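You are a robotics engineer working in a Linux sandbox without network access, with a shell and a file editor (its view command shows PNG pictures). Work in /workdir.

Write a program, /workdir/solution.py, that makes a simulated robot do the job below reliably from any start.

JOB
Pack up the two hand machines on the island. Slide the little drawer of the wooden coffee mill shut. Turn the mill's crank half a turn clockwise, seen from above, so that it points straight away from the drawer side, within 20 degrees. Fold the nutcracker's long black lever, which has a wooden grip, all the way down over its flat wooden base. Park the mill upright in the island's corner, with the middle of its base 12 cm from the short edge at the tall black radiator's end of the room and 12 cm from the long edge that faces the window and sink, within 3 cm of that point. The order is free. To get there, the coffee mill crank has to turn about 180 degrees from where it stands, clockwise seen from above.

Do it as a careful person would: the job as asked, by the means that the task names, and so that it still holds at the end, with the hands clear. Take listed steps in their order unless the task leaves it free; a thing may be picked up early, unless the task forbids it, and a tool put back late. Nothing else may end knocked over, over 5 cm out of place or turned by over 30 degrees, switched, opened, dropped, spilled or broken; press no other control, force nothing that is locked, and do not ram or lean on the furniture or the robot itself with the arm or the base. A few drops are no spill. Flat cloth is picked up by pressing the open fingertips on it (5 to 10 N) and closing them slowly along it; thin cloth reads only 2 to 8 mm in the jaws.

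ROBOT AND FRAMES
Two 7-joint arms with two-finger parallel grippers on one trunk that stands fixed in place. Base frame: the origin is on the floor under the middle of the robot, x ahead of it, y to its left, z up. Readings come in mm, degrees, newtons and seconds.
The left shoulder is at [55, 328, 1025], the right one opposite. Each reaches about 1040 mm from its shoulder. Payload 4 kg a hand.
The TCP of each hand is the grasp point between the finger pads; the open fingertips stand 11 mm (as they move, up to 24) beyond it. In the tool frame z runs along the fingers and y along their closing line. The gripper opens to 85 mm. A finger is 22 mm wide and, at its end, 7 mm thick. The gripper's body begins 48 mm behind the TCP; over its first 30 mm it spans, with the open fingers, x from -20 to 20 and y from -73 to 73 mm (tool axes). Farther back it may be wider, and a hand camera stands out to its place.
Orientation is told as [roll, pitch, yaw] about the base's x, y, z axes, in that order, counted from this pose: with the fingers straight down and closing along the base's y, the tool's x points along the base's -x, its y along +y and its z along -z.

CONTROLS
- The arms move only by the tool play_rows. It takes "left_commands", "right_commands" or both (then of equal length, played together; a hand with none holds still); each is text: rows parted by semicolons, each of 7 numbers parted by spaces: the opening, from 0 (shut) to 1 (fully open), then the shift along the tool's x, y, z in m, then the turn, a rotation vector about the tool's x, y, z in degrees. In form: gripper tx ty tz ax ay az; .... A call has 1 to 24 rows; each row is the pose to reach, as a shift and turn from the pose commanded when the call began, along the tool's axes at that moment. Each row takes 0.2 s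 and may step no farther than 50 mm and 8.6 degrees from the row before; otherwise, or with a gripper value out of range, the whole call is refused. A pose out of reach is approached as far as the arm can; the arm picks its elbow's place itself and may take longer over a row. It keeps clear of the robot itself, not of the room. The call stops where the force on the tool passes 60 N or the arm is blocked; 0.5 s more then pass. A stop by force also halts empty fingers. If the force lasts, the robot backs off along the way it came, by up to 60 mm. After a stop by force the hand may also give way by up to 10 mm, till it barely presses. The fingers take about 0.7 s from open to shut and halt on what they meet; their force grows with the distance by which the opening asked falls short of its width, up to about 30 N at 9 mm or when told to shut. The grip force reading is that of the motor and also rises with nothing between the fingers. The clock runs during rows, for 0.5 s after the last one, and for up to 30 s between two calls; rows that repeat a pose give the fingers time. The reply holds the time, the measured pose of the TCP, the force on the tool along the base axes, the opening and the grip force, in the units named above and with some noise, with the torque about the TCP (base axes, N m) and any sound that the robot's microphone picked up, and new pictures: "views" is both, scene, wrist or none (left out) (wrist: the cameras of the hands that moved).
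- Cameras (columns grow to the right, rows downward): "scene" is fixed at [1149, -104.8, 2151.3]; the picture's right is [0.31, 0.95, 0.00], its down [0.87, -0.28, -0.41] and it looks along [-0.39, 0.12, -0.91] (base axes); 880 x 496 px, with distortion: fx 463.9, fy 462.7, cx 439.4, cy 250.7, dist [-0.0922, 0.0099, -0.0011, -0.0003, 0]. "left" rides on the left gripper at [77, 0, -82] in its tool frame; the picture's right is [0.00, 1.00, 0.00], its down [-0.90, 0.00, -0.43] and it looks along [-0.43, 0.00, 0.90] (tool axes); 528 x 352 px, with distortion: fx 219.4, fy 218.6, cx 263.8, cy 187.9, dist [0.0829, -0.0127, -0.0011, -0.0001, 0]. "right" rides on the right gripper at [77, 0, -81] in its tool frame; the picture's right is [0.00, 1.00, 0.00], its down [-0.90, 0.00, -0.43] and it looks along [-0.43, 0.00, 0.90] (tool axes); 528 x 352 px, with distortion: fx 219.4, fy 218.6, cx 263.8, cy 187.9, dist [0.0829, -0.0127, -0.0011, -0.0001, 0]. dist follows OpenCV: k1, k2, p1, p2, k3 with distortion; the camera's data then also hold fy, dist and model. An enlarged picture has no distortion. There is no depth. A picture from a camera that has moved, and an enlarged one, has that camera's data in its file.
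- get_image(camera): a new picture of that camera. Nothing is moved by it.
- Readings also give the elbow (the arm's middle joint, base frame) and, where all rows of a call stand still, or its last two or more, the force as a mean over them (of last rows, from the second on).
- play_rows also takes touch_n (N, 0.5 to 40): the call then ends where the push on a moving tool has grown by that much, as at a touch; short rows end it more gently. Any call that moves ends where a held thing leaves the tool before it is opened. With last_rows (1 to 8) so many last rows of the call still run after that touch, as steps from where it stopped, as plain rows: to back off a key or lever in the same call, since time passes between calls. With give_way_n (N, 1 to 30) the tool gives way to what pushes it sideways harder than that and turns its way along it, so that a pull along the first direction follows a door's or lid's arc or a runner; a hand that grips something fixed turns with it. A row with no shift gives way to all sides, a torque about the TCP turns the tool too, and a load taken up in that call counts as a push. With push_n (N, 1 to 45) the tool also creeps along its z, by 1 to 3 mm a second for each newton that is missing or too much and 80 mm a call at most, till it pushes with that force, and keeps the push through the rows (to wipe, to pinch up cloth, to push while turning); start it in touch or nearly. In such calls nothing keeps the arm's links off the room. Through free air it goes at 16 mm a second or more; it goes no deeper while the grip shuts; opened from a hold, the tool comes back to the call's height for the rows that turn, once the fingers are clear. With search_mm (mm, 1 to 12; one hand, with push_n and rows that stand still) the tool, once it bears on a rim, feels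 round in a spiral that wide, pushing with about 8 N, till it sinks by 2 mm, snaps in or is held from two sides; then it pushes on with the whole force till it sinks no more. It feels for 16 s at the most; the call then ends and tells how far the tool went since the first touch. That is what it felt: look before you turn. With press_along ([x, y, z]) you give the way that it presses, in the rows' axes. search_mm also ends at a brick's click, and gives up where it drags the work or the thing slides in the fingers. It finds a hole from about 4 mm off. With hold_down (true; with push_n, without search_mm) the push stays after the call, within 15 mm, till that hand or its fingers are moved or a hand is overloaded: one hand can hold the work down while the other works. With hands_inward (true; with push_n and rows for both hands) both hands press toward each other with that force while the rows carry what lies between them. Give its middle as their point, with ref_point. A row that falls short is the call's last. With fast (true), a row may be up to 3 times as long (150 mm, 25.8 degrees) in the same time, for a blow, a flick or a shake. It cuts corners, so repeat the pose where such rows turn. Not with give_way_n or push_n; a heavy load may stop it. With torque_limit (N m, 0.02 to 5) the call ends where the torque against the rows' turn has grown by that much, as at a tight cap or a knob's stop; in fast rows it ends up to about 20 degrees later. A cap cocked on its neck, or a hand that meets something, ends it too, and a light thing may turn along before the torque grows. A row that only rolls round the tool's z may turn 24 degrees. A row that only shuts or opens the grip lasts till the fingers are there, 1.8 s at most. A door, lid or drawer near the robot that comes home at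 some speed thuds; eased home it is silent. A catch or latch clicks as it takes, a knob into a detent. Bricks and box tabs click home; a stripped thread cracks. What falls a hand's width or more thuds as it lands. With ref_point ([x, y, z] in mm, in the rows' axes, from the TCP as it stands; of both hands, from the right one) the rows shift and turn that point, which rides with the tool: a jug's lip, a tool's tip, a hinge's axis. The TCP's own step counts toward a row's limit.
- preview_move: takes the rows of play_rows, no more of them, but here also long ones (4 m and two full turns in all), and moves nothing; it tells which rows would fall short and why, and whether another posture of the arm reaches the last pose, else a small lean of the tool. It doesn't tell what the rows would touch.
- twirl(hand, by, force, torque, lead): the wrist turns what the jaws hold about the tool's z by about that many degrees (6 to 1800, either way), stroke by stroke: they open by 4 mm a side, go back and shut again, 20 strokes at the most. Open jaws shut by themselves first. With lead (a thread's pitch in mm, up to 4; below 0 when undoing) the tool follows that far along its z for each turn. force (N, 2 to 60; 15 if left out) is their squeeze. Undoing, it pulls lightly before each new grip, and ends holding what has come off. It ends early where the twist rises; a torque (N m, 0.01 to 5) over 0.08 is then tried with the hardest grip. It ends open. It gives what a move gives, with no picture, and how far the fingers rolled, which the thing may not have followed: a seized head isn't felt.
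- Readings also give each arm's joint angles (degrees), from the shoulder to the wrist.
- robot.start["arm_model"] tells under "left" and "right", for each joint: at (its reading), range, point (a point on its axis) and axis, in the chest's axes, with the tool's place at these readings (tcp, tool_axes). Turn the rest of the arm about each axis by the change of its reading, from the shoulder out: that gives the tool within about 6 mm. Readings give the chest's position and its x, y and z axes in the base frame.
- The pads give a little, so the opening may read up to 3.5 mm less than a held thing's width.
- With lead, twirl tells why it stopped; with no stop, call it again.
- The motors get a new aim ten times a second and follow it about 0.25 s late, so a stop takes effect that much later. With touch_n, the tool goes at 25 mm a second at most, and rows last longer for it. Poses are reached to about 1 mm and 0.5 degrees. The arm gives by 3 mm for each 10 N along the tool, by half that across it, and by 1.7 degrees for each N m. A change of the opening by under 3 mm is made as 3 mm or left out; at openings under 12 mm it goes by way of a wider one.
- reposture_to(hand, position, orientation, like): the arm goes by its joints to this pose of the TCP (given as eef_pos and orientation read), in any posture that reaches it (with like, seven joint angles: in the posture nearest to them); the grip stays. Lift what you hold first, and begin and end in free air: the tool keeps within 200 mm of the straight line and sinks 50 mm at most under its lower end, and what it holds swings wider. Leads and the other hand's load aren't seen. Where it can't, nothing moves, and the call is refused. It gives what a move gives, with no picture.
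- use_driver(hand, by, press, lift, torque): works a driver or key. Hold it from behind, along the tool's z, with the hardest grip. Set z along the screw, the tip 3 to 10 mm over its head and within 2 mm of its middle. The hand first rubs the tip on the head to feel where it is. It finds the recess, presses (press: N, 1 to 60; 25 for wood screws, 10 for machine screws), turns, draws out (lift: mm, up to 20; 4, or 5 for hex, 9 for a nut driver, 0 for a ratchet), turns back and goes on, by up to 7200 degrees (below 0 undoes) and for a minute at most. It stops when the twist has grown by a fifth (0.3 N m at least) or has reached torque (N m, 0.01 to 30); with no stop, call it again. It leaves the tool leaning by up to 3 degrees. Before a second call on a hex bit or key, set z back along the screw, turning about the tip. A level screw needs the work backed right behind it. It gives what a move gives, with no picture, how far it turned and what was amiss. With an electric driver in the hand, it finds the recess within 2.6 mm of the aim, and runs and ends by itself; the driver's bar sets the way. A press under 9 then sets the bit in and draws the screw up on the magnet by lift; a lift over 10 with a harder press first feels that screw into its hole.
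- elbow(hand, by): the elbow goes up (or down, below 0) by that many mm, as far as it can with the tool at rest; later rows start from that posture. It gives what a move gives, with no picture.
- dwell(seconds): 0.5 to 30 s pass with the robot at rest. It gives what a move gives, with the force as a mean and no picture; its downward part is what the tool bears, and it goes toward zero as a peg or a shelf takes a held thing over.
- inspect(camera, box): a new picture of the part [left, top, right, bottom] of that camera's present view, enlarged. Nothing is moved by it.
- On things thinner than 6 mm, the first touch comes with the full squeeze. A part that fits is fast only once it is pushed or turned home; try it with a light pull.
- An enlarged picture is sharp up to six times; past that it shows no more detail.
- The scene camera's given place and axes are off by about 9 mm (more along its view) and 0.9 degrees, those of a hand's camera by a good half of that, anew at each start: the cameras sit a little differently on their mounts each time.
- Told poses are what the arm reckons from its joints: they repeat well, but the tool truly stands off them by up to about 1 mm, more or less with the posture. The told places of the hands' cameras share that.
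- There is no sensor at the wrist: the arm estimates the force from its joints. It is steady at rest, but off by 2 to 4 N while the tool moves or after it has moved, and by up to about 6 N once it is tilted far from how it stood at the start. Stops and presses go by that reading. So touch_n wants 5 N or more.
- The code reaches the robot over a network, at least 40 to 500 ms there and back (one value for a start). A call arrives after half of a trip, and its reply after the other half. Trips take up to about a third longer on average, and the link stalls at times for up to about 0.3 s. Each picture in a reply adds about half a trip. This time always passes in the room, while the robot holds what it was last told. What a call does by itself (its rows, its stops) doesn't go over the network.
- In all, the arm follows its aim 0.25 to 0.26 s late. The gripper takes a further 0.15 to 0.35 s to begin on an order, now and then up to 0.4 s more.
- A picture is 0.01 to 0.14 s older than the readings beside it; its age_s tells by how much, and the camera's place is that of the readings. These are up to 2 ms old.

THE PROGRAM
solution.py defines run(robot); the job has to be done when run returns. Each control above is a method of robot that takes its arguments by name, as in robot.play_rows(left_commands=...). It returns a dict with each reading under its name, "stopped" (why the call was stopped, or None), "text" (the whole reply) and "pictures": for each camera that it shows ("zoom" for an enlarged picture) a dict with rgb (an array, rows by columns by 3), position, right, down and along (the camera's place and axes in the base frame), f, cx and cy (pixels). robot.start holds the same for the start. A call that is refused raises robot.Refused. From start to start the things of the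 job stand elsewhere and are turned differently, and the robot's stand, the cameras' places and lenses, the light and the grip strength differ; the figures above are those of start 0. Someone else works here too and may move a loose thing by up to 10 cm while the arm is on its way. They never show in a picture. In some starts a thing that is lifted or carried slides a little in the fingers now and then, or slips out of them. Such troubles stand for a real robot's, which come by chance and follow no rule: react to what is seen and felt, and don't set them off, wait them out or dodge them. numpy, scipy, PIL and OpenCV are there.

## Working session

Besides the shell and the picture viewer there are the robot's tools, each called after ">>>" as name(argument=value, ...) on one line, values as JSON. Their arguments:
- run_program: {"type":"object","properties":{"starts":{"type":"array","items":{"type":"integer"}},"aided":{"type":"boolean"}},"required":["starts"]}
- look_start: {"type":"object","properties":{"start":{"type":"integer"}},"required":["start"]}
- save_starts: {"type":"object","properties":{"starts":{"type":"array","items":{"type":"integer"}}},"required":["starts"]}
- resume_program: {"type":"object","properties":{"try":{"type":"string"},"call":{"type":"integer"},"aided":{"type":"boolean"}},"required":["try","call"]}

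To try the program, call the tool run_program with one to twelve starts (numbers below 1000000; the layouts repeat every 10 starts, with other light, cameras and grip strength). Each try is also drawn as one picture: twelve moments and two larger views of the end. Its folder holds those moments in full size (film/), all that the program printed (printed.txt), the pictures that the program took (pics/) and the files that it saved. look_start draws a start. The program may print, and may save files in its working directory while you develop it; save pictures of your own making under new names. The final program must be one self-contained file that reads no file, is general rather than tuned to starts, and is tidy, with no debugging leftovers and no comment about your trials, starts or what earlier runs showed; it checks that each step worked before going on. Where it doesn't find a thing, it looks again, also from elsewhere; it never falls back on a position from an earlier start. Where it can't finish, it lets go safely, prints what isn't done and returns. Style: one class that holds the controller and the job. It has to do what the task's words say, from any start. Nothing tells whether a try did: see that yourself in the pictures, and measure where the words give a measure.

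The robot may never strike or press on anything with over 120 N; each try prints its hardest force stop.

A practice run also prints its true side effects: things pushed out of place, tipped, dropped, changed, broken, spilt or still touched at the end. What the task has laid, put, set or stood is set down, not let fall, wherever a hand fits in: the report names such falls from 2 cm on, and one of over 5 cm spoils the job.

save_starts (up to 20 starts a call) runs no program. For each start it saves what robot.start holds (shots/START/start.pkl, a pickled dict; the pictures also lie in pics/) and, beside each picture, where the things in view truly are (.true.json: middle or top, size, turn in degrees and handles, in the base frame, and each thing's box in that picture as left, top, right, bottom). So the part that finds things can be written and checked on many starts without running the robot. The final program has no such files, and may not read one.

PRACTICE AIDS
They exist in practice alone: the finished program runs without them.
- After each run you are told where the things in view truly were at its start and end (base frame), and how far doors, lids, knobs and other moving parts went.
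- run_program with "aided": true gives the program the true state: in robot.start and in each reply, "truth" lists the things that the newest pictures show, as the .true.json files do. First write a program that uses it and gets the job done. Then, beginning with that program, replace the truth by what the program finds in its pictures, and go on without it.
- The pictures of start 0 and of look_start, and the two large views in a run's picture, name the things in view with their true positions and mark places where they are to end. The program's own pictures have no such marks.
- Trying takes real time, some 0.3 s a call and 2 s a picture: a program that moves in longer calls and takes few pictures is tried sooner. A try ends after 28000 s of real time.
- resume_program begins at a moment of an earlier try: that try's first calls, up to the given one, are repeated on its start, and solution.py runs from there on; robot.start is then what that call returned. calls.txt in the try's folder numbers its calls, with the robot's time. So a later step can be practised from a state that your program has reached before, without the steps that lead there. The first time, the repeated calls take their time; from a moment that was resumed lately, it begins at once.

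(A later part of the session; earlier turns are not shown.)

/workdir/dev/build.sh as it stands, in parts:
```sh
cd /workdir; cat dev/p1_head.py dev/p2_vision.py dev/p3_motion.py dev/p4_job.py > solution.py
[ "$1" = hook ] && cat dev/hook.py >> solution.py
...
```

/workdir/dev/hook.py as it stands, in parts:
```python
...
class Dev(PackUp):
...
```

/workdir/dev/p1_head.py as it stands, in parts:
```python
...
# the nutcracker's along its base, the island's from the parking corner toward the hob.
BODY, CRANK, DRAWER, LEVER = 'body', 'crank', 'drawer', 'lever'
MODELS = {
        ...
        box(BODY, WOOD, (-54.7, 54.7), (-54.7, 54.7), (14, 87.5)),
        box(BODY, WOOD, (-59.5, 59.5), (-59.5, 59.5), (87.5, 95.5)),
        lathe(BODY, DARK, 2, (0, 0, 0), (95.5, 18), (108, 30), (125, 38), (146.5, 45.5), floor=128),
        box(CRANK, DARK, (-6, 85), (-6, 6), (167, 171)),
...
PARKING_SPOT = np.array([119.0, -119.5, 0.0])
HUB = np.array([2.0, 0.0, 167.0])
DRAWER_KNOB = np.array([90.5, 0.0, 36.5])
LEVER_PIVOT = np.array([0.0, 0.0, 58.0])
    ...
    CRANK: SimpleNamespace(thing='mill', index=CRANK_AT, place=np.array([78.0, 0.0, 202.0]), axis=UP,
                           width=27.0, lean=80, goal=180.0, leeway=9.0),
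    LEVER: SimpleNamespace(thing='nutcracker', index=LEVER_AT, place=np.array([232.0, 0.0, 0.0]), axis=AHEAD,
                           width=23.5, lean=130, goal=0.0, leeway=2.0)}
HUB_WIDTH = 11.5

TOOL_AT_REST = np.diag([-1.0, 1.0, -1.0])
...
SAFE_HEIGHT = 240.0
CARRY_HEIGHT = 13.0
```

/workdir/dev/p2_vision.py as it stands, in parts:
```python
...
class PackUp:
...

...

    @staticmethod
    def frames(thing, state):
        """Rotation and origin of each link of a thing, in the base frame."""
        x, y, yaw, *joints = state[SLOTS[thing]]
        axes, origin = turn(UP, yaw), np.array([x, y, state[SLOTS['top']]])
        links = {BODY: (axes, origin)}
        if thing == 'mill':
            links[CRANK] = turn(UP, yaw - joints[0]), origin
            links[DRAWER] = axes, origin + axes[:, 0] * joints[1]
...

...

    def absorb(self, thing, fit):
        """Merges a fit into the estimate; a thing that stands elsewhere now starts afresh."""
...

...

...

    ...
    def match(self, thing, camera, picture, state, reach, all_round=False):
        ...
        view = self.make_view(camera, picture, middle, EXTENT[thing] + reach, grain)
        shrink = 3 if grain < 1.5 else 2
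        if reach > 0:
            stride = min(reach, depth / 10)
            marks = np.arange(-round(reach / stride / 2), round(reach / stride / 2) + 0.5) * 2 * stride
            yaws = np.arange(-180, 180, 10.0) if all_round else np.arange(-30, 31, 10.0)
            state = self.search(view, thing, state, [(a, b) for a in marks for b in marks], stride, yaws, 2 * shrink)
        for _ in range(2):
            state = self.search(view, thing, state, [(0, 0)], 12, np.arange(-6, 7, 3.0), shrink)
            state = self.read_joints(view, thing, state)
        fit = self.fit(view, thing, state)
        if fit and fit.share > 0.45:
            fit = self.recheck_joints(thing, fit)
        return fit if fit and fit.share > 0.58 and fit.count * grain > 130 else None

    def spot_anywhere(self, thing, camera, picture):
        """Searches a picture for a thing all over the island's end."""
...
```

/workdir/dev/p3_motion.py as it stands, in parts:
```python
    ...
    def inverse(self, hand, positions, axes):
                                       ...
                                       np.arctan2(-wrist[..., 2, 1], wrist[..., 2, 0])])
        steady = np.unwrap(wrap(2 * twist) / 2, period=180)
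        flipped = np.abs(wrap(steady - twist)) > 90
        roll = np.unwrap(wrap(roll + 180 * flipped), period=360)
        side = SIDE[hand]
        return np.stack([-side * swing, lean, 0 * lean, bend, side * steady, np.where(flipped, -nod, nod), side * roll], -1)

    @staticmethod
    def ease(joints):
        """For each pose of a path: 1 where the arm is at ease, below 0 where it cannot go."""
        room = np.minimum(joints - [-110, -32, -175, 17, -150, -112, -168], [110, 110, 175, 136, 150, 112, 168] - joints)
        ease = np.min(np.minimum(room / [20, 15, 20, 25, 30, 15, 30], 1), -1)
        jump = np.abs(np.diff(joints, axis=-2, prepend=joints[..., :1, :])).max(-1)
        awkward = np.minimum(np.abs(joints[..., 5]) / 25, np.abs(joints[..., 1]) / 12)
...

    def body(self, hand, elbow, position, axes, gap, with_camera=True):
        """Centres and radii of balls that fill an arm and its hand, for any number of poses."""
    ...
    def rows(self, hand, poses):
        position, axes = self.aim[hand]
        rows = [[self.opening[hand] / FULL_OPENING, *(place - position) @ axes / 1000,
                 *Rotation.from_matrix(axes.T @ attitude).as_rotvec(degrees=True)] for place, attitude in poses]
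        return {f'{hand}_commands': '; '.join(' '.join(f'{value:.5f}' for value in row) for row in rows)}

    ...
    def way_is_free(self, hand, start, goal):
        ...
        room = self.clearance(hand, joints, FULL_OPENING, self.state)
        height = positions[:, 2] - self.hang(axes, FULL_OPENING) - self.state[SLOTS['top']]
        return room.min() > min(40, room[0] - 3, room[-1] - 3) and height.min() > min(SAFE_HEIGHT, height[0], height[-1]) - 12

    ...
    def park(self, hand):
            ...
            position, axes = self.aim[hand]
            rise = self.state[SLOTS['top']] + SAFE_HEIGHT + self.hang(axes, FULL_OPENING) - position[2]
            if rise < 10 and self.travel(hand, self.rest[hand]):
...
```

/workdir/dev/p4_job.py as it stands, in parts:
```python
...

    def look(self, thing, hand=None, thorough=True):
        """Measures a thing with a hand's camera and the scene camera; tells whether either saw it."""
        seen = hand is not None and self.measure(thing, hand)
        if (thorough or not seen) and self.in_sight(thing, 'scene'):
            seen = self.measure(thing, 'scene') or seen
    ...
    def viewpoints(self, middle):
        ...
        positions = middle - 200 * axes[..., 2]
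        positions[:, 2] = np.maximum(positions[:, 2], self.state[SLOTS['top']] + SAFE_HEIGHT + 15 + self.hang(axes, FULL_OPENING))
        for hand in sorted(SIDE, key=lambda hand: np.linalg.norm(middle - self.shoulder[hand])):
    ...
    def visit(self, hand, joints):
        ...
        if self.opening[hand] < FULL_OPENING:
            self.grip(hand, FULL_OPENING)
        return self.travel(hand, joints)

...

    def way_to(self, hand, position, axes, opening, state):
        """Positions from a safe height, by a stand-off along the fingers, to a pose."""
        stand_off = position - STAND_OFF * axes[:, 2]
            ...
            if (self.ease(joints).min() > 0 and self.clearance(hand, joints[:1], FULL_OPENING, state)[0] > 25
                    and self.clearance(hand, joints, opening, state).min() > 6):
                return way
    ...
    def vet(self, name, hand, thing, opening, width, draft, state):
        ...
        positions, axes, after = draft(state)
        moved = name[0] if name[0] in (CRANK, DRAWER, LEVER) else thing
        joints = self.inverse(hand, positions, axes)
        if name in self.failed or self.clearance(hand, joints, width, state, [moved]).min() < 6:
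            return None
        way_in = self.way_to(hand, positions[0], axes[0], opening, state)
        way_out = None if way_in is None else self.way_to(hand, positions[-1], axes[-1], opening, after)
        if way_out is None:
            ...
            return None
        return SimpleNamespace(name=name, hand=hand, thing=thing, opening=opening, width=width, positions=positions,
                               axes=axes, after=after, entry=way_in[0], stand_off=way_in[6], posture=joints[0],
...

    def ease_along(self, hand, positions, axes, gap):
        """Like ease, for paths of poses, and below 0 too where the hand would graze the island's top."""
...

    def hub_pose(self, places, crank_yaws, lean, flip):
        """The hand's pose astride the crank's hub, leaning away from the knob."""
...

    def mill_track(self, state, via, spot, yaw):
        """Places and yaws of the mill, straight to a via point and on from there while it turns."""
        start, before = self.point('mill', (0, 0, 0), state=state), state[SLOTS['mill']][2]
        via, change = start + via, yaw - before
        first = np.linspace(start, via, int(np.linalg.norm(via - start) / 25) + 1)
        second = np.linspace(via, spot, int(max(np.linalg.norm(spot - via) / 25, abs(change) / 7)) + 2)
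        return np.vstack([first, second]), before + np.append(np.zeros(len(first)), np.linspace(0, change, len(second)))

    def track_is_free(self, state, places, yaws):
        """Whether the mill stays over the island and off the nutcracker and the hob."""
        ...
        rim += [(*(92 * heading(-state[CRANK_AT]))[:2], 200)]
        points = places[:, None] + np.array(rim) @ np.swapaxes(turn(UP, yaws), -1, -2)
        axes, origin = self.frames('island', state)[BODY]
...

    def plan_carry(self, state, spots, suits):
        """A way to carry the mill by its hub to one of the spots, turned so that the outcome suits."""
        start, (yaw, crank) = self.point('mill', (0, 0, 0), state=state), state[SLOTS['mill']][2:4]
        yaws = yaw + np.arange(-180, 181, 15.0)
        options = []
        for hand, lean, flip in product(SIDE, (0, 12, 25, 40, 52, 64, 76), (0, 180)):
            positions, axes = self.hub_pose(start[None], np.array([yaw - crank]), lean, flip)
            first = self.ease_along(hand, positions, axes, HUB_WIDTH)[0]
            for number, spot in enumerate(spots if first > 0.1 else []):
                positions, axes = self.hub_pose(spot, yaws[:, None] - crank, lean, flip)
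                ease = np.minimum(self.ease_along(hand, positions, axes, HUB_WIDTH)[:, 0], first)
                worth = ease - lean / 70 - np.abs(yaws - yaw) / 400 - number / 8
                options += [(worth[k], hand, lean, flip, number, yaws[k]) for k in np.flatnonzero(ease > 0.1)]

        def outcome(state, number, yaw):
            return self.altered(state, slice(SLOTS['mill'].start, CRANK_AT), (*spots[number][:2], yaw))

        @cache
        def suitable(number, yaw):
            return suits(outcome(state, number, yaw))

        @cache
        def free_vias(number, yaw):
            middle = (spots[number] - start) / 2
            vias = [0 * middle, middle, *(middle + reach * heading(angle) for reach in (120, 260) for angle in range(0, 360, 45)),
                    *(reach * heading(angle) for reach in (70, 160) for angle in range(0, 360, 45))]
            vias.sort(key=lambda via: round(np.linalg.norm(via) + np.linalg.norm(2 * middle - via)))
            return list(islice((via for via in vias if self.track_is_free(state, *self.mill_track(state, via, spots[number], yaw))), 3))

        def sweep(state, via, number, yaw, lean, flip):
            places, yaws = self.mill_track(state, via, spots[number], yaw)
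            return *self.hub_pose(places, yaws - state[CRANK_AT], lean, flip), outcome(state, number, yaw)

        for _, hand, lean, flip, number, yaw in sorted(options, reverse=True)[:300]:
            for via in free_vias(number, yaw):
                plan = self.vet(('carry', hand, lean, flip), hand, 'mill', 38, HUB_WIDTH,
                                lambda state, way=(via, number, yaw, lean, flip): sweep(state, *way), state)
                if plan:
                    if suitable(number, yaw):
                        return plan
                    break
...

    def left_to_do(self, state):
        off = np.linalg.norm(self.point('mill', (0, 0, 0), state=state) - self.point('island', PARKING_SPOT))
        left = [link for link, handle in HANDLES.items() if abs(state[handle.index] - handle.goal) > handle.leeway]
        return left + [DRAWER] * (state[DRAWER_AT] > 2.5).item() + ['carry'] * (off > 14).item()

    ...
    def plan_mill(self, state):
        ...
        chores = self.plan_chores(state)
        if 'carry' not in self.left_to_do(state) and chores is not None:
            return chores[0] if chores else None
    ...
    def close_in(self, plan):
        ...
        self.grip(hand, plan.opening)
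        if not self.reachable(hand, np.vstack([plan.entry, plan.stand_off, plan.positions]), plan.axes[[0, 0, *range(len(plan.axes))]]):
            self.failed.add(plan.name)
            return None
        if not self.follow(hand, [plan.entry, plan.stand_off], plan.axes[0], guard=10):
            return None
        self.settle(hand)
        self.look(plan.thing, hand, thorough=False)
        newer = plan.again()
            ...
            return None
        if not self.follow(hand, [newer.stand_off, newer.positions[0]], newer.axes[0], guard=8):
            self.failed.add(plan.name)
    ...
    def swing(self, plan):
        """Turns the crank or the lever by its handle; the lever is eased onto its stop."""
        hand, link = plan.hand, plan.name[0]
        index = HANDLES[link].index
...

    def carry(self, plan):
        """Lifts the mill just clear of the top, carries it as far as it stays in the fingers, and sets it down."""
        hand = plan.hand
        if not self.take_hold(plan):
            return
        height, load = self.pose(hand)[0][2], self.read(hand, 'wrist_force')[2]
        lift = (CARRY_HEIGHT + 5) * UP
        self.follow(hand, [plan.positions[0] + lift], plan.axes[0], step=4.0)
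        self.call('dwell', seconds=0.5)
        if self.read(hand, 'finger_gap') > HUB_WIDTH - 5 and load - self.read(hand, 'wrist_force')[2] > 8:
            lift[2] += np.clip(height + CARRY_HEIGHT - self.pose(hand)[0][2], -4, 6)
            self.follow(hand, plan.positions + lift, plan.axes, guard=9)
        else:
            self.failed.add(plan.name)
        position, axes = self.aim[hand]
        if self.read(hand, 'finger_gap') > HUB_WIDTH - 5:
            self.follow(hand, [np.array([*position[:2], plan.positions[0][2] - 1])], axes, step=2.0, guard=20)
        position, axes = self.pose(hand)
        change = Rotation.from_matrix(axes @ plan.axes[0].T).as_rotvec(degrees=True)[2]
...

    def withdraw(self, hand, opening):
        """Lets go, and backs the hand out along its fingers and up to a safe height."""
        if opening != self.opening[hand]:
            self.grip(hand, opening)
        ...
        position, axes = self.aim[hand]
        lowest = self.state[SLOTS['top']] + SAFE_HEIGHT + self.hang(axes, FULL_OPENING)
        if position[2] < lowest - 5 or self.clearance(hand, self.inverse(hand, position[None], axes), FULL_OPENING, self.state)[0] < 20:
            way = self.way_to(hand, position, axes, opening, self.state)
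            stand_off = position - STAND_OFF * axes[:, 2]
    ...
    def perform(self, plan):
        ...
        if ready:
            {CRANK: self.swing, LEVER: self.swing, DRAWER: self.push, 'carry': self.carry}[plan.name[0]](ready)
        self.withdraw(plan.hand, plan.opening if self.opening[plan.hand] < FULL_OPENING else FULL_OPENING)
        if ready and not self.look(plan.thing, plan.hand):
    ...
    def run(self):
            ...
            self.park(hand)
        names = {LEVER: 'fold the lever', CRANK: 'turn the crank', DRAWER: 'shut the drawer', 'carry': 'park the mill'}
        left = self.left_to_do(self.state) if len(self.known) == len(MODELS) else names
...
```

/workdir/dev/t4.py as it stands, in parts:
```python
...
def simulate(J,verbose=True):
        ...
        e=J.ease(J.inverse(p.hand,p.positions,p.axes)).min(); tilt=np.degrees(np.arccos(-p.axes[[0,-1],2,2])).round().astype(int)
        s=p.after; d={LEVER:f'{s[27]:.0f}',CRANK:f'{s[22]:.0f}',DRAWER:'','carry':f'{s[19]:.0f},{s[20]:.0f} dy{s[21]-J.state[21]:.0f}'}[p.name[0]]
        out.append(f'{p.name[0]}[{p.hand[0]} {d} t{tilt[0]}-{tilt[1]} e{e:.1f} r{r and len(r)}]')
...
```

```bash
cd /workdir; cp -r dev /tmp/dev_backup_ctx3; python3 - <<'E'
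import re
def sub(fn,a,b,n=1):
    s=open(fn).read(); assert s.count(a)>=1,(fn,a); assert n==0 or s.count(a)==n,(fn,a,s.count(a)); open(fn,'w').write(s.replace(a,b))
H,V,M,J=['dev/%s.py'%n for n in('p1_head','p2_vision','p3_motion','p4_job')]
sub(H,"BODY, CRANK, DRAWER, LEVER = 'body', 'crank', 'drawer', 'lever'","BODY, HOPPER, CRANK, DRAWER, LEVER = 'body', 'hopper', 'crank', 'drawer', 'lever'")
sub(H,"box(BODY, WOOD, (-59.5, 59.5)","box(HOPPER, WOOD, (-59.5, 59.5)")
sub(H,"lathe(BODY, DARK, 2, (0, 0, 0), (95.5","lathe(HOPPER, DARK, 2, (0, 0, 0), (95.5")
sub(H,"HUB = np.array([2.0, 0.0, 167.0])\n","")
sub(H,"HUB_WIDTH = 11.5\n","")
sub(H,"CARRY_HEIGHT = 13.0\n","""
# The mill is taken from the side, under the flare of its hopper, where it cannot slip through.
NECK = np.array([-2.0, 0.0, 117.0])
NECK_GRASP = turn(ACROSS, -80) @ FINGERS_DOWN
NECK_WIDTH = 77.0
LIFT = 12.0
""")
sub(V,"            links[CRANK] = turn","            links[HOPPER] = axes, origin\n            links[CRANK] = turn")
sub(M,"""        position, axes = self.aim[hand]
        rows = [[self.opening[hand] / FULL_OPENING, *(place - position) @ axes / 1000,
                 *Rotation.from_matrix(axes.T @ attitude).as_rotvec(degrees=True)] for place, attitude in poses]
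""","""        (position, axes), rows, twist = self.aim[hand], [], np.zeros(3)
        for place, attitude in poses:
            twist, before = Rotation.from_matrix(axes.T @ attitude).as_rotvec(degrees=True), twist
            if np.linalg.norm(twist - before) > 180:
                twist -= 360 * unit(twist)
            rows.append([self.opening[hand] / FULL_OPENING, *(place - position) @ axes / 1000, *twist])
""")
sub(J,"def way_to(self, hand, position, axes, opening, state):","def way_to(self, hand, position, axes, opening, state, link):")
sub(J,'''"""Positions from a safe height, by a stand-off along the fingers, to a pose."""''','''"""Positions from a safe height, by a stand-off along the fingers, to a pose at a link."""''')
sub(J,"""                    and self.clearance(hand, joints, opening, state).min() > 6):""","""                    and self.clearance(hand, joints[:7], opening, state).min() > 6
                    and self.clearance(hand, joints[7:], opening, state, {link} & {HOPPER}).min() > 6):""")
sub(J,"""        moved = name[0] if name[0] in (CRANK, DRAWER, LEVER) else thing
""","""        link = name[0]
        moved = thing if link == HOPPER else link
""")
sub(J,"positions[0], axes[0], opening, state)","positions[0], axes[0], opening, state, link)")
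sub(J,"positions[-1], axes[-1], opening, after)","positions[-1], axes[-1], opening, after, link)")
sub(J,"SimpleNamespace(name=name, hand=hand","SimpleNamespace(name=name, link=link, hand=hand")
s=open(J).read()
a=s.index("    def hub_pose"); b=s.index("    def mill_track")
s=s[:a]+'''    @staticmethod
    def neck_pose(places, bearings):
        """The hand's pose round the hopper's neck, with the fingers pointing along a bearing."""
        axes = turn(UP, bearings)
        return places + axes @ NECK, axes @ NECK_GRASP

'''+s[b:]
a=s.index("    def plan_carry"); b=s.index("    def left_to_do")
s=s[:a]+'''    def plan_carry(self, state, spots, suits):
        """A way to carry the mill by its hopper to one of the spots, turned so that the outcome suits."""
        start, before = self.point('mill', (0, 0, 0), state=state), state[SLOTS['mill']][2]
        bearings = np.arange(0, 360, 15)
        options = []
        for hand in SIDE:
            first, *lasts = (self.ease_along(hand, *self.neck_pose(place, bearings[:, None]), NECK_WIDTH)[:, 0]
                             for place in (start, *spots))
            joints = self.inverse(hand, *self.neck_pose(start, bearings[:, None]))[:, 0]
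            clear = self.clearance(hand, joints, FULL_OPENING, state, [HOPPER]) > 6
            for number, last in enumerate(lasts):
                for a, b in product(np.flatnonzero(clear & (first > 0.1)), np.flatnonzero(last > 0.1)):
                    change = wrap(bearings[b] - bearings[a])
                    worth = (first[a] + last[b] + min(first[a], last[b])) / 3 - abs(change) / 300 - number / 8
                    options.append((worth, hand, bearings[a], number, change))

        def outcome(state, number, change):
            return self.altered(state, slice(SLOTS['mill'].start, CRANK_AT), (*spots[number][:2], before + change))

        @cache
        def suitable(number, change):
            return suits(outcome(state, number, change))

        @cache
        def free_vias(number, change):
            middle = (spots[number] - start) / 2
            vias = [0 * middle, middle, *(middle + reach * heading(angle) for reach in (120, 260) for angle in range(0, 360, 45)),
                    *(reach * heading(angle) for reach in (70, 160) for angle in range(0, 360, 45))]
            vias.sort(key=lambda via: round(np.linalg.norm(via) + np.linalg.norm(2 * middle - via)))
            free = (via for via in vias if self.track_is_free(state, *self.mill_track(state, via, spots[number], change)))
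            return list(islice(free, 3))

        def sweep(state, bearing, via, number, change):
            places, changes = self.mill_track(state, via, spots[number], change)
            return *self.neck_pose(places, bearing + changes), outcome(state, number, change)

        unsuitable = set()
        for _, hand, bearing, number, change in sorted(options, reverse=True)[:300]:
            for via in [] if (number, change) in unsuitable else free_vias(number, change):
                plan = self.vet((HOPPER, hand, bearing), hand, 'mill', FULL_OPENING, NECK_WIDTH,
                                lambda state, way=(bearing, via, number, change): sweep(state, *way), state)
                if plan:
                    if suitable(number, change):
                        return plan
                    unsuitable.add((number, change))
                    break
        return None

'''.replace('''        @cache
        def suitable(number, change):
            return suits(outcome(state, number, change))

''','').replace("if suitable(number, change):","if suits(plan.after):")+s[b:]
a=s.index("    def carry(self, plan)"); b=s.index("    def withdraw")
s=s[:a]+'''    def carry(self, plan):
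        """Takes the mill's weight, skims it over the top as far as it stays in the fingers, and sets it down."""
        hand = plan.hand
        if not self.take_hold(plan):
            return
        self.follow(hand, [plan.positions[0] + LIFT * UP], plan.axes[0], step=4.0)
        self.follow(hand, plan.positions + LIFT * UP, plan.axes, guard=20)
        if self.read(hand, 'finger_gap') > NECK_WIDTH / 2:
            self.follow(hand, [self.aim[hand][0] - LIFT * UP], self.aim[hand][1], step=2.0)
            hover = np.clip(self.pose(hand)[0][2] - plan.positions[0][2] + 3, 0, 8)
            self.follow(hand, [self.aim[hand][0] - hover * UP], self.aim[hand][1], step=2.0)
        position, axes = self.pose(hand)
        change = Rotation.from_matrix(axes @ plan.axes[0].T).as_rotvec(degrees=True)[2]
        place = position + turn(UP, change) @ (self.point('mill', (0, 0, 0)) - plan.positions[0])
        self.state[SLOTS['mill']][:3] = *place[:2], self.state[SLOTS['mill']][2] + change
        self.loosen('mill', [5, 5, 4, 4, 0.5])

'''+s[b:]
open(J,'w').write(s)
sub(J,'''    def mill_track(self, state, via, spot, yaw):
        """Places and yaws of the mill, straight to a via point and on from there while it turns."""
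        start, before = self.point('mill', (0, 0, 0), state=state), state[SLOTS['mill']][2]
        via, change = start + via, yaw - before
''','''    def mill_track(self, state, via, spot, change):
        """Places and turns of the mill, straight to a via point and on from there while it turns."""
        start = self.point('mill', (0, 0, 0), state=state)
        via = start + via
''')
sub(J,"np.vstack([first, second]), before + np.append(","np.vstack([first, second]), np.append(")
sub(J,"def track_is_free(self, state, places, yaws):","def track_is_free(self, state, places, changes):")
sub(J,"np.swapaxes(turn(UP, yaws), -1, -2)","np.swapaxes(turn(UP, state[SLOTS['mill']][2] + changes), -1, -2)")
sub(J,"['carry'] * (off","[HOPPER] * (off")
sub(J,"'carry' not in self.left_to_do","HOPPER not in self.left_to_do")
sub(J,"'carry': self.carry}[plan.name[0]](ready)","HOPPER: self.carry}[plan.link](ready)")
sub(J,"'carry': 'park the mill'","HOPPER: 'park the mill'")
sub(J,"hand, link = plan.hand, plan.name[0]","hand, link = plan.hand, plan.link")
sub(J,'''    def withdraw(self, hand, opening):
        """Lets go, and backs the hand out along its fingers and up to a safe height."""
''','''    def withdraw(self, plan):
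        """Lets go, and backs the hand out along its fingers and up to a safe height."""
        hand, opening = plan.hand, max(plan.opening, self.opening[plan.hand])
''')
sub(J,"self.way_to(hand, position, axes, opening, self.state)","self.way_to(hand, position, axes, opening, self.state, plan.link)")
sub(J,"self.withdraw(plan.hand, plan.opening if self.opening[plan.hand] < FULL_OPENING else FULL_OPENING)","self.withdraw(plan)")
sub(J,"plan.axes[0], guard=10)","plan.axes[0], guard=12)")
sub(J,"newer.axes[0], guard=8)","newer.axes[0], guard=12)")
sub(H,"leeway=9.0","leeway=12.0")
sub('dev/t4.py',"'carry':f'","HOPPER:f'")
sub('dev/t4.py',"p.opening,J.state)","p.opening,J.state,p.link)")
E
sh dev/build.sh hook; export OMP_NUM_THREADS=1 OPENBLAS_NUM_THREADS=1; (python dev/t4.py 0 1 2 3 4 > /tmp/o1 2>&1 & python dev/t4.py 5 6 7 8 9 > /tmp/o2 2>&1; wait); cat /tmp/o1 /tmp/o2
```

```text
1345 solution.py
Still running in the background as job /tmp/bash_jobs.1000/79e4ff25a995 (pid 3237).
```

```bash
cat /tmp/o1 /tmp/o2; kill -- -$(cat /tmp/bash_jobs.1000/79e4ff25a995/pid)
```

```text
0 [] lever[l 24 t54-102 e0.5 r1] lever[r 0 t38-61 e1.0 r1] hopper[l 510,-218 dy0 t80-80 e1.0 r1] crank[r 183 t10-10 e1.0 r1] drawer[r  t17-17 e1.0 r1] 2s
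1 [] lever[l 24 t75-95 e1.0 r1] lever[l 0 t6-30 e1.0 r2] hopper[l 560,-218 dy0 t80-80 e1.0 r2] crank[r 183 t10-10 e0.7 r1] drawer[r  t17-17 e1.0 r1] 3s
2 [] lever[l 47 t63-89 e1.0 r1] lever[l 12 t41-74 e1.0 r1] lever[l 0 t8-20 e1.0 r2] hopper[l 510,-218 dy0 t80-80 e1.0 r1] crank[r 183 t10-10 e0.9 r1] drawer[r  t17-17 e1.0 r1] 3s
5 [] lever[l 12 t80-88 e0.9 r1] lever[l 0 t2-10 e1.0 r2] hopper[l 510,-218 dy0 t80-80 e1.0 r1] crank[r 183 t10-10 e1.0 r1] drawer[r  t0-0 e1.0 r1] 3s
6 [] lever[l 12 t86-75 e1.0 r1] lever[l 0 t30-31 e0.9 r1] hopper[r 482,490 dy0 t80-80 e1.0 r1] crank[l 183 t10-10 e0.8 r1] drawer[r  t47-47 e1.0 r1] 3s
7 [] lever[l 24 t59-95 e0.3 r1] lever[l 0 t16-40 e0.9 r1] hopper[l 510,-218 dy-30 t80-80 e0.9 r2] crank[r 183 t10-10 e1.0 r1] drawer[r  t17-17 e1.0 r1] 5s
8 [] lever[r 24 t115-65 e1.0 r1] lever[r 12 t61-51 e0.8 r2] lever[r 0 t59-48 e0.8 r1] hopper[l 555,-84 dy15 t80-80 e1.0 r1] crank[r 148 t20-20 e0.8 r1] crank[l 183 t10-10 e1.0 r1] drawer[r  t17-17 e1.0 r1] hopper[l 970,359 dy75 t80-80 e1.0 r1] 83s
9 [] lever[l 12 t52-82 e1.0 r1] lever[l 0 t30-31 e1.0 r2] hopper[r 482,590 dy-15 t80-80 e0.1 r1] crank[l 183 t10-10 e1.0 r1] drawer[l  t8-8 e1.0 r1] 3s
```

```bash
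cd /workdir; cat > /tmp/d3.py <<'E'
exec(open('/workdir/dev/tv.py').read())
J,d,T=load(3); J.state=T; J.known={'island','mill','nutcracker'}; J.state[27]=0
print(T[19:])
start=J.point('mill',(0,0,0)); goal=J.point('island',PARKING_SPOT); print(start,goal,J.shoulder)
b=np.arange(0,360,15)
for hand in SIDE:
  for nm,pl in(('start',start),('goal',goal)):
    p,a=J.neck_pose(pl,b[:,None]); q=J.inverse(hand,p,a); e=J.ease_along(hand,p,a,77)[:,0]
    s=J.state.copy(); s[19:21]=pl[:2]; c=J.clearance(hand,q[:,0],85,s,[HOPPER])
    for k in range(24):
        if e[k]>-0.5: print(hand,nm,b[k],'%.1f'%e[k],'%.0f'%c[k],q[k,0].round(), J.way_to(hand,p[k,0],a[k,0],85,s,HOPPER) is not None)
E
python /tmp/d3.py
```

```text
[ 484.  -711.   -80.     0.    50.   703.  -505.   135.     0.    74.1 -549.7   45. ]
[ 484. -711.  910.] [ 242.7 -550.   910. ] {'left': array([  60. ,  330.2, 1024.7]), 'right': array([  60. , -329.8, 1024.7])}
left goal 240 0.7 16 [ 61.  71.   0.  35. -88.  57. 102.] True
left goal 255 1.0 16 [ 66.  60.   0.  59.  71. -41. -57.] True
left goal 270 1.0 16 [ 72.  55.   0.  70.  36. -30. -29.] True
left goal 285 1.0 -9 [ 80.  54.   0.  73. -11. -27.   9.] False
left goal 300 1.0 -74 [ 87.  57.   0.  66. -53. -34.  43.] False
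left goal 315 0.9 -115 [ 93.  64.   0.  50. -81. -48.  66.] False
left goal 330 -0.4 -96 [ 97.  82.   0.   7.  79.  67. -86.] False
right start 0 0.8 16 [-73.  37.   0. 115.  79. -73. -27.] True
right start 15 0.9 16 [-75.  43.   0. 100. -84.  82. 142.] True
right start 30 1.0 16 [-74.  51.   0.  82. -74.  93. 134.] True
right start 45 0.4 16 [-71.  59.   0.  61. -67. 106. 126.] False
right start 225 -0.0 16 [ -14.   63.    0.   51.   67.  112. -122.] False
right start 240 0.9 16 [ -11.   54.    0.   74.   71.   98. -131.] False
right start 255 1.0 16 [ -10.   46.    0.   93.   79.   86. -139.] True
right start 270 1.0 16 [-10.  39.   0. 109. -87. -76.  32.] True
right start 285 0.5 16 [-14.  34.   0. 124. -66. -70.  20.] True
right start 300 0.1 16 [-23.  31.   0. 135. -39. -69.   9.] False
right start 315 -0.2 16 [-38.  30.   0. 140.  -7. -70.   1.] False
right start 330 -0.1 16 [-55.  30.   0. 138.  27. -69.  -5.] False
right start 345 0.3 16 [-67.  33.   0. 129.  56. -69. -16.] True
right goal 0 -0.5 16 [-119.   29.    0.  142.  -60.   84.  172.] False
right goal 15 -0.0 16 [-111.   32.    0.  130.  -53.   91.  166.] False
right goal 30 0.2 16 [-103.   36.    0.  119.  -47.   97.  161.] False
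right goal 45 0.3 16 [-94.  40.   0. 108. -41. 105. 159.] False
right goal 60 0.0 6 [-87.  44.   0.  98. -36. 112. 158.] False
right goal 75 -0.5 -14 [-79.  48.   0.  89. -30. 119. 160.] False
right goal 195 -0.1 16 [ -16.   45.    0.   95.   34.  114. -159.] False
right goal 210 0.3 16 [  -8.   41.    0.  105.   40.  107. -159.] False
right goal 225 0.2 16 [  -0.   37.    0.  115.   45.   99. -161.] False
right goal 240 0.1 16 [   8.   33.    0.  127.   51.   92. -164.] False
right goal 255 -0.1 16 [  16.   30.    0.  139.   58.   86. -170.] False
```

View /workdir/shots/3/pics/000_scene.png

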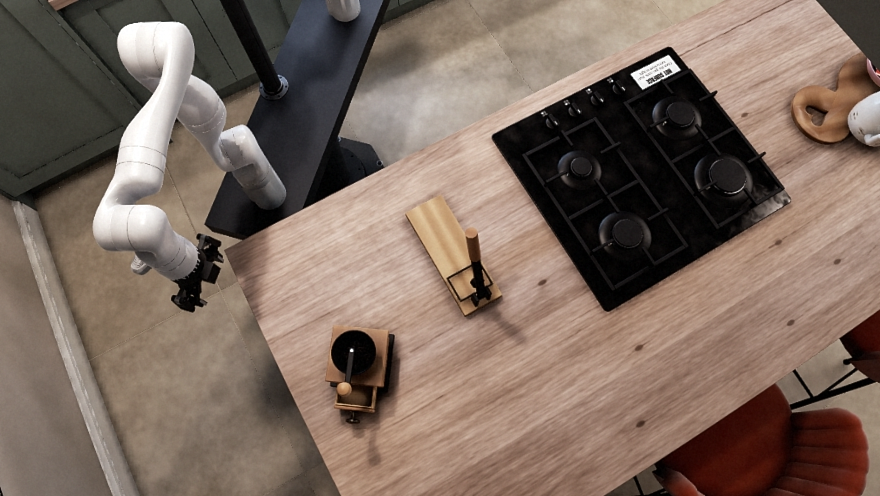

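```bash
cd /workdir; cat > /tmp/d3.py <<'E'
exec(open('/workdir/dev/tv.py').read())
J,d,T=load(3); J.state=T; J.known={'island','mill','nutcracker'}; J.state[27]=0
print(d['arm_model']['right']['range'])
goal=J.point('island',PARKING_SPOT)
for b in (210,225,240):
    p,a=J.neck_pose(goal,np.array(b))
    for back,up in((0,0),(75,0),(75,60),(75,140),(40,140),(0,140)):
        print(b,back,up,J.inverse('right',(p-back*a[:,2]+up*UP)[None],a)[0].round())
E
python /tmp/d3.py
```

```text
[[-175.0, 175.0], [-126.0, 126.0], [-175.0, 175.0], [2.0, 145.0], [-175.0, 175.0], [-117.0, 117.0], [-175.0, 175.0]]
210 0 0 [  -8.   41.    0.  105.   40.  107. -159.]
210 75 0 [  -3.   45.    0.   92.   37.  116. -155.]
210 75 60 [  -3.   39.    0.   89.   40.  122. -149.]
210 75 140 [  -3.   34.    0.   83.   46.  131. -139.]
210 40 140 [  -6.   31.    0.   90.   46.  127. -141.]
210 0 140 [  -8.   27.    0.   97.   47.  123. -142.]
225 0 0 [  -0.   37.    0.  115.   45.   99. -161.]
225 75 0 [   6.   40.    0.  104.   41.  108. -157.]
225 75 60 [   6.   33.    0.  101.   43.  115. -151.]
225 75 140 [   6.   27.    0.   96.   48.  124. -140.]
225 40 140 [   3.   24.    0.  101.   49.  120. -141.]
225 0 140 [  -0.   21.    0.  107.   51.  116. -142.]
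240 0 0 [   8.   33.    0.  127.   51.   92. -164.]
240 75 0 [  16.   35.    0.  117.   44.  101. -161.]
240 75 60 [  16.   27.    0.  114.   46.  108. -153.]
240 75 140 [  16.   19.    0.  108.   50.  118. -141.]
240 40 140 [  13.   17.    0.  113.   52.  114. -142.]
240 0 140 [   8.   15.    0.  118.   56.  109. -142.]
```

```bash
cd /workdir; cat > dev/ed.py <<'E'
def sub(fn,a,b,n=1):
    s=open(fn).read(); assert s.count(a)>=1,(fn,a); assert n==0 or s.count(a)==n,(fn,a,s.count(a)); open(fn,'w').write(s.replace(a,b))
def between(fn,a,b,new):
    s=open(fn).read(); i=s.index(a); j=s.index(b,i); open(fn,'w').write(s[:i]+new+s[j:])
H,V,M,J=['/workdir/dev/%s.py'%n for n in('p1_head','p2_vision','p3_motion','p4_job')]
E
python3 - <<'E'
exec(open('/workdir/dev/ed.py').read())
between(M,"        steady = np.unwrap(wrap(2 * twist)","    @staticmethod\n    def ease(",'''        steady = np.unwrap(wrap(2 * twist) / 2, period=180)
        steady = np.array([steady, steady - np.copysign(180, steady[..., :1])])
        flipped = np.abs(wrap(steady - twist)) > 90
        roll = np.unwrap(wrap(roll + 180 * flipped), period=360)
        side = SIDE[hand]
        joints = np.stack(np.broadcast_arrays(-side * swing, lean, 0, bend, side * steady,
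                                              np.where(flipped, -nod, nod), side * roll), -1)
        ease = np.minimum.accumulate(self.ease(joints), -1)
        plain, crossed = ease.clip(0).mean(-1) + (ease[..., -1] > 0)
        return np.where((crossed > plain + 0.1)[..., None, None], joints[1], joints[0])

''')
between(J,"    def way_to(","    def ease_along(",'''    def way_to(self, hand, position, axes, opening, state, link):
        """Poses from a safe height, by a stand-off along the fingers, to a pose at a link."""
        stand_off = position - STAND_OFF * axes[:, 2]
        inward = unit((self.shoulder[hand] - position) * [1, 1, 0])
        for (back, pull), dip in product(((100, 0), (50, 0), (70, 70), (20, 60), (20, 130), (20, 200)), (30, 0)):
            dips = np.outer(np.linspace(dip, -dip * 4 / 6, 11).clip(0), np.cross(UP, axes[:, 2]))
            attitudes = Rotation.from_rotvec(dips, degrees=True).as_matrix() @ axes
            entry = stand_off - back * axes[:, 2] + pull * inward
            entry[2] = max(entry[2], self.safe_height(attitudes[0]))
            way = np.vstack([np.linspace(entry, stand_off, 7), np.linspace(stand_off, position, 5)[1:]])
            joints = self.inverse(hand, way, attitudes)
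            if (self.ease(joints).min() > 0
                    and self.clearance(hand, joints[6:], opening, state, {link} & {HOPPER}).min() > 6
                    and self.clearance(hand, joints[:1], FULL_OPENING, state)[0] > 25
                    and self.clearance(hand, joints[1:6], opening, state).min() > 6):
                return way, attitudes
        return None

    def vet(self, name, hand, thing, opening, width, draft, state):
        """Makes a plan of a drafted motion, if the arm can get to it, through it and away."""
        positions, axes, after = draft(state)
        link = name[0]
        joints = self.inverse(hand, positions, axes)
        if name in self.failed or self.clearance(hand, joints, width, state, [thing if link == HOPPER else link]).min() < 6:
            return None
        way_in = self.way_to(hand, positions[0], axes[0], opening, state, link)
        way_out = way_in and self.way_to(hand, positions[-1], axes[-1], opening, after, link)
        if not way_out:
            return None
        whole = [np.concatenate([a, b, c[::-1]]) for a, b, c in zip(way_in, (positions, axes), way_out)]
        joints = self.inverse(hand, *whole)
        if self.ease(joints).min() <= 0:
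            return None
        return SimpleNamespace(name=name, link=link, hand=hand, thing=thing, opening=opening, width=width, whole=whole,
                               positions=positions, axes=axes, after=after, posture=joints[0],
                               approach=[poses[:7] for poses in way_in],
                               again=lambda: self.vet(name, hand, thing, opening, width, draft, self.state))

''')
sub(M,'''    def body(self, hand''','''    def safe_height(self, axes):
        """The TCP's height at which the open hand passes over the mill."""
        return self.state[SLOTS['top']] + SAFE_HEIGHT + self.hang(axes, FULL_OPENING)

    def body(self, hand''')
sub(M,"rise = self.state[SLOTS['top']] + SAFE_HEIGHT + self.hang(axes, FULL_OPENING) - position[2]","rise = self.safe_height(axes) - position[2]")
sub(M,"""        height = positions[:, 2] - self.hang(axes, FULL_OPENING) - self.state[SLOTS['top']]
        return room.min() > min(40, room[0] - 3, room[-1] - 3) and height.min() > min(SAFE_HEIGHT, height[0], height[-1]) - 12""",
"""        height = positions[:, 2] - self.safe_height(axes)
        return room.min() > min(40, room[0] - 3, room[-1] - 3) and height.min() > min(0, height[0], height[-1]) - 12""")
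sub(J,"self.state[SLOTS['top']] + SAFE_HEIGHT + 15 + self.hang(axes, FULL_OPENING))","self.safe_height(axes) + 15)")
sub(J,"self.reachable(hand, np.vstack([plan.entry, plan.stand_off, plan.positions]), plan.axes[[0, 0, *range(len(plan.axes))]])","self.reachable(hand, *plan.whole)")
sub(J,"self.follow(hand, [plan.entry, plan.stand_off], plan.axes[0], guard=12)","self.follow(hand, *plan.approach, guard=12)")
sub(J,"[newer.stand_off, newer.positions[0]]","[newer.approach[0][-1], newer.positions[0]]")
between(J,"        lowest = self.state[SLOTS['top']] + SAFE_HEIGHT + self.hang(axes, FULL_OPENING)\n        if position[2]","        self.grip(hand, FULL_OPENING)\n        self.settle(hand)",'''        room = self.clearance(hand, self.read(hand, 'joint angles')[None], FULL_OPENING, self.state)[0]
        if position[2] < self.safe_height(axes) - 5 or room < 20:
            way = self.way_to(hand, position, axes, opening, self.state, plan.link)
            stand_off = position - STAND_OFF * axes[:, 2]
            self.follow(hand, [stand_off], axes, guard=15)
            if way:
                self.follow(hand, *(poses[5::-1] for poses in way))
            else:
                self.follow(hand, [np.maximum(stand_off, [-np.inf, -np.inf, self.safe_height(axes)])], axes)
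''')
sub('/workdir/dev/t4.py',"J.inverse(p.hand,w[:1],p.axes[-1])[0]","J.inverse(p.hand,*p.whole)[-1]")
E
sh dev/build.sh hook; export OMP_NUM_THREADS=1 OPENBLAS_NUM_THREADS=1; (timeout 300 python dev/t4.py 0 1 2 4 3 > /tmp/o1 2>&1 & timeout 300 python dev/t4.py 5 6 7 9 8 > /tmp/o2 2>&1; wait); cat /tmp/o1 /tmp/o2
```

```text
1358 solution.py
0 [] lever[l 35 t78-101 e1.0 r1] lever[l 12 t35-58 e1.0 r1] lever[l 0 t18-30 e1.0 r1] hopper[r 510,-218 dy0 t80-80 e1.0 r1] crank[r 183 t10-10 e1.0 r1] drawer[r  t17-17 e1.0 r1] 5s
1 [] lever[l 24 t54-102 e0.9 r1] lever[l 0 t6-30 e1.0 r1] hopper[l 560,-218 dy0 t80-80 e1.0 r2] crank[r 183 t10-10 e0.7 r1] drawer[r  t17-17 e1.0 r1] 3s
2 [] lever[l 35 t73-109 e1.0 r1] lever[l 0 t31-64 e1.0 r1] hopper[r 510,-218 dy0 t80-80 e0.8 r1] crank[r 183 t10-10 e0.9 r2] drawer[r  t17-17 e1.0 r1] 2s
4 [] lever[l 12 t80-88 e1.0 r1] lever[l 0 t2-10 e1.0 r1] hopper[l 510,-268 dy0 t80-80 e1.0 r2] crank[r 183 t10-10 e1.0 r1] drawer[r  t17-17 e1.0 r1] 2s
3 [] lever[r 24 t42-89 e1.0 r1] lever[r 0 t4-20 e1.0 r2] hopper[r 243,-550 dy0 t80-80 e0.4 r2] crank[r 183 t10-10 e0.4 r2] drawer[r  t17-17 e1.0 r1] 4s
5 [] lever[l 12 t80-88 e0.9 r1] lever[l 0 t2-10 e1.0 r1] hopper[l 510,-218 dy0 t80-80 e1.0 r2] crank[r 183 t10-10 e1.0 r1] drawer[r  t0-0 e1.0 r1] 4s
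6 [] lever[l 12 t76-73 e0.9 r1] lever[l 0 t30-31 e0.9 r1] hopper[r 482,490 dy0 t80-80 e1.0 r1] crank[l 183 t10-10 e0.8 r1] drawer[r  t47-47 e1.0 r1] 4s
7 [] lever[l 35 t65-103 e0.8 r1] lever[l 0 t38-73 e1.0 r1] hopper[r 510,-218 dy0 t80-80 e0.6 r1] crank[r 183 t10-10 e1.0 r1] drawer[r  t17-17 e1.0 r1] 4s
9 [] lever[l 12 t52-82 e1.0 r1] lever[l 0 t30-31 e1.0 r2] hopper[l 482,590 dy45 t80-80 e0.8 r2] crank[l 183 t10-10 e1.0 r1] drawer[l  t17-17 e1.0 r1] 4s
8 [] lever[r 24 t115-65 e1.0 r1] lever[r 0 t70-48 e0.7 r1] crank[r 130 t10-10 e1.0 r2] crank[l 183 t10-10 e1.0 r1] hopper[l 970,359 dy-15 t80-80 e0.9 r1] drawer[l  t60-60 e0.6 r1] 25s
```

```bash
cd /workdir; python3 - <<'E'
exec(open('/workdir/dev/ed.py').read())
between(V,"        shrink = 3 if grain < 1.5 else 2\n","    def spot_anywhere",'''        shrink = 3 if grain < 1.5 else 2
        unmoved = None if reach else self.refine(view, thing, state)
        if reach:
            stride = min(reach, depth / 10)
            marks = np.arange(-round(reach / stride / 2), round(reach / stride / 2) + 0.5) * 2 * stride
            yaws = np.arange(-180, 180, 10.0) if all_round else np.arange(-30, 31, 10.0)
            state = self.search(view, thing, state, [(a, b) for a in marks for b in marks], stride, yaws, 2 * shrink)
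        for _ in range(2):
            state = self.search(view, thing, state, [(0, 0)], 12, np.arange(-6, 7, 3.0), shrink)
            state = self.read_joints(view, thing, state)
        fit = self.refine(view, thing, state)
        return fit if fit and (not unmoved or fit.merit > unmoved.merit + 10) else unmoved

''')
sub(V,"    def absorb(self",'''    def refine(self, view, thing, state):
        """Fits a thing from a rough state; gives the fit only if enough of the edges bear it out."""
        fit = self.fit(view, thing, state)
        if fit and fit.share > 0.45:
            fit = self.recheck_joints(thing, fit)
        return fit if fit and fit.share > 0.58 and fit.count * view.grain > 130 else None

    def absorb(self''')
sub(J,'''    def look(self, thing, hand=None, thorough=True):''','''    def look(self, thing, hand=None):''')
sub(J,"if (thorough or not seen) and self.in_sight","if self.in_sight")
sub(J,", thorough=False","")
sub(J,"""                for a, b in product(np.flatnonzero(clear""","""                reach = np.linalg.norm((np.array([start, spots[number]]) - self.shoulder[hand])[:, :2], axis=1).max()
                for a, b in product(np.flatnonzero(clear""")
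sub(J,"- abs(change) / 300 - number / 8","- abs(change) / 300 - reach / 600 - number / 8")
E
cat > dev/t5.py <<'E'
# replay logged shots: list outliers of match()
exec(open('/workdir/dev/tv.py').read())
for f in sys.argv[1:]:
    S=pickle.load(open(f+'/shots.pkl','rb')); n=bad=none=0; J=None; sh=[]
    for k,(th,cam,pic,st,cov,rd,T) in enumerate(S):
        J=PackUp(SimpleNamespace(start=rd)); J.state=st.copy(); J.covariance=cov.copy(); J.known=set(MODELS)
        if cam=='scene' and os.environ.get('W'): continue
        fit=J.match(th,cam,pic,st,0); n+=1
        if not fit: none+=1; print(' ',k,th,cam,'none, prior err',diff(st,T)[SLOTS[th]]); continue
        d=diff(fit.state,T)[SLOTS[th]]
        if np.any(np.abs(d)>np.array([14,14,4,7,7])[:len(d)]): bad+=1; print(' ',k,th,cam,'%.2f/%d'%(fit.share,fit.count),d,'prior',diff(st,T)[SLOTS[th]]); sh.append(draw(J,fit.view,th,fit.state))
    print(f,n,'bad',bad,'none',none,flush=True)
    if sh: sheet(sh[:6],3,450,'pics/bad_%s.png'%os.path.basename(f))
E
export OMP_NUM_THREADS=1 OPENBLAS_NUM_THREADS=1; (W=1 timeout 500 python dev/t5.py runs/012_start0 > /tmp/o1 2>&1 & W=1 timeout 500 python dev/t5.py runs/012_start7 > /tmp/o2 2>&1; wait); cat /tmp/o1 /tmp/o2; sh dev/build.sh hook
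```

```text
  67 mill right none, prior err [ 0.8 -0.3 -0.3 -0.1 -0.2]
runs/012_start0 37 bad 0 none 1
  16 mill right 0.84/228 [   4.4    0.7    0.2 -110.4   -2. ] prior [ 2.7  0.9  0.2 -0.6 -1. ]
  29 mill right none, prior err [-78.7  -5.2  43.2  33.7  -0.7]
  54 mill right none, prior err [-110.   -56.4    9.    -4.3   -0.7]
  84 mill right none, prior err [-57.5 -19.1  21.6  15.5  -0.8]
  109 mill right none, prior err [-90.3 -63.   -0.9  -8.5  -1.5]
  114 mill right none, prior err [-91.4 -66.3  -2.   -5.8  -1.4]
  119 mill right none, prior err [-96.2 -70.2  -0.7  -3.6  -1.3]
  134 mill right none, prior err [-95.1 -69.2  -0.4  -3.2  -1.2]
  144 mill right none, prior err [-93.7 -68.1  -0.8  -2.6  -1. ]
  149 mill right none, prior err [-91.4 -67.7  -0.2   0.1  -1.4]
runs/012_start7 92 bad 1 none 9
1365 solution.py
```

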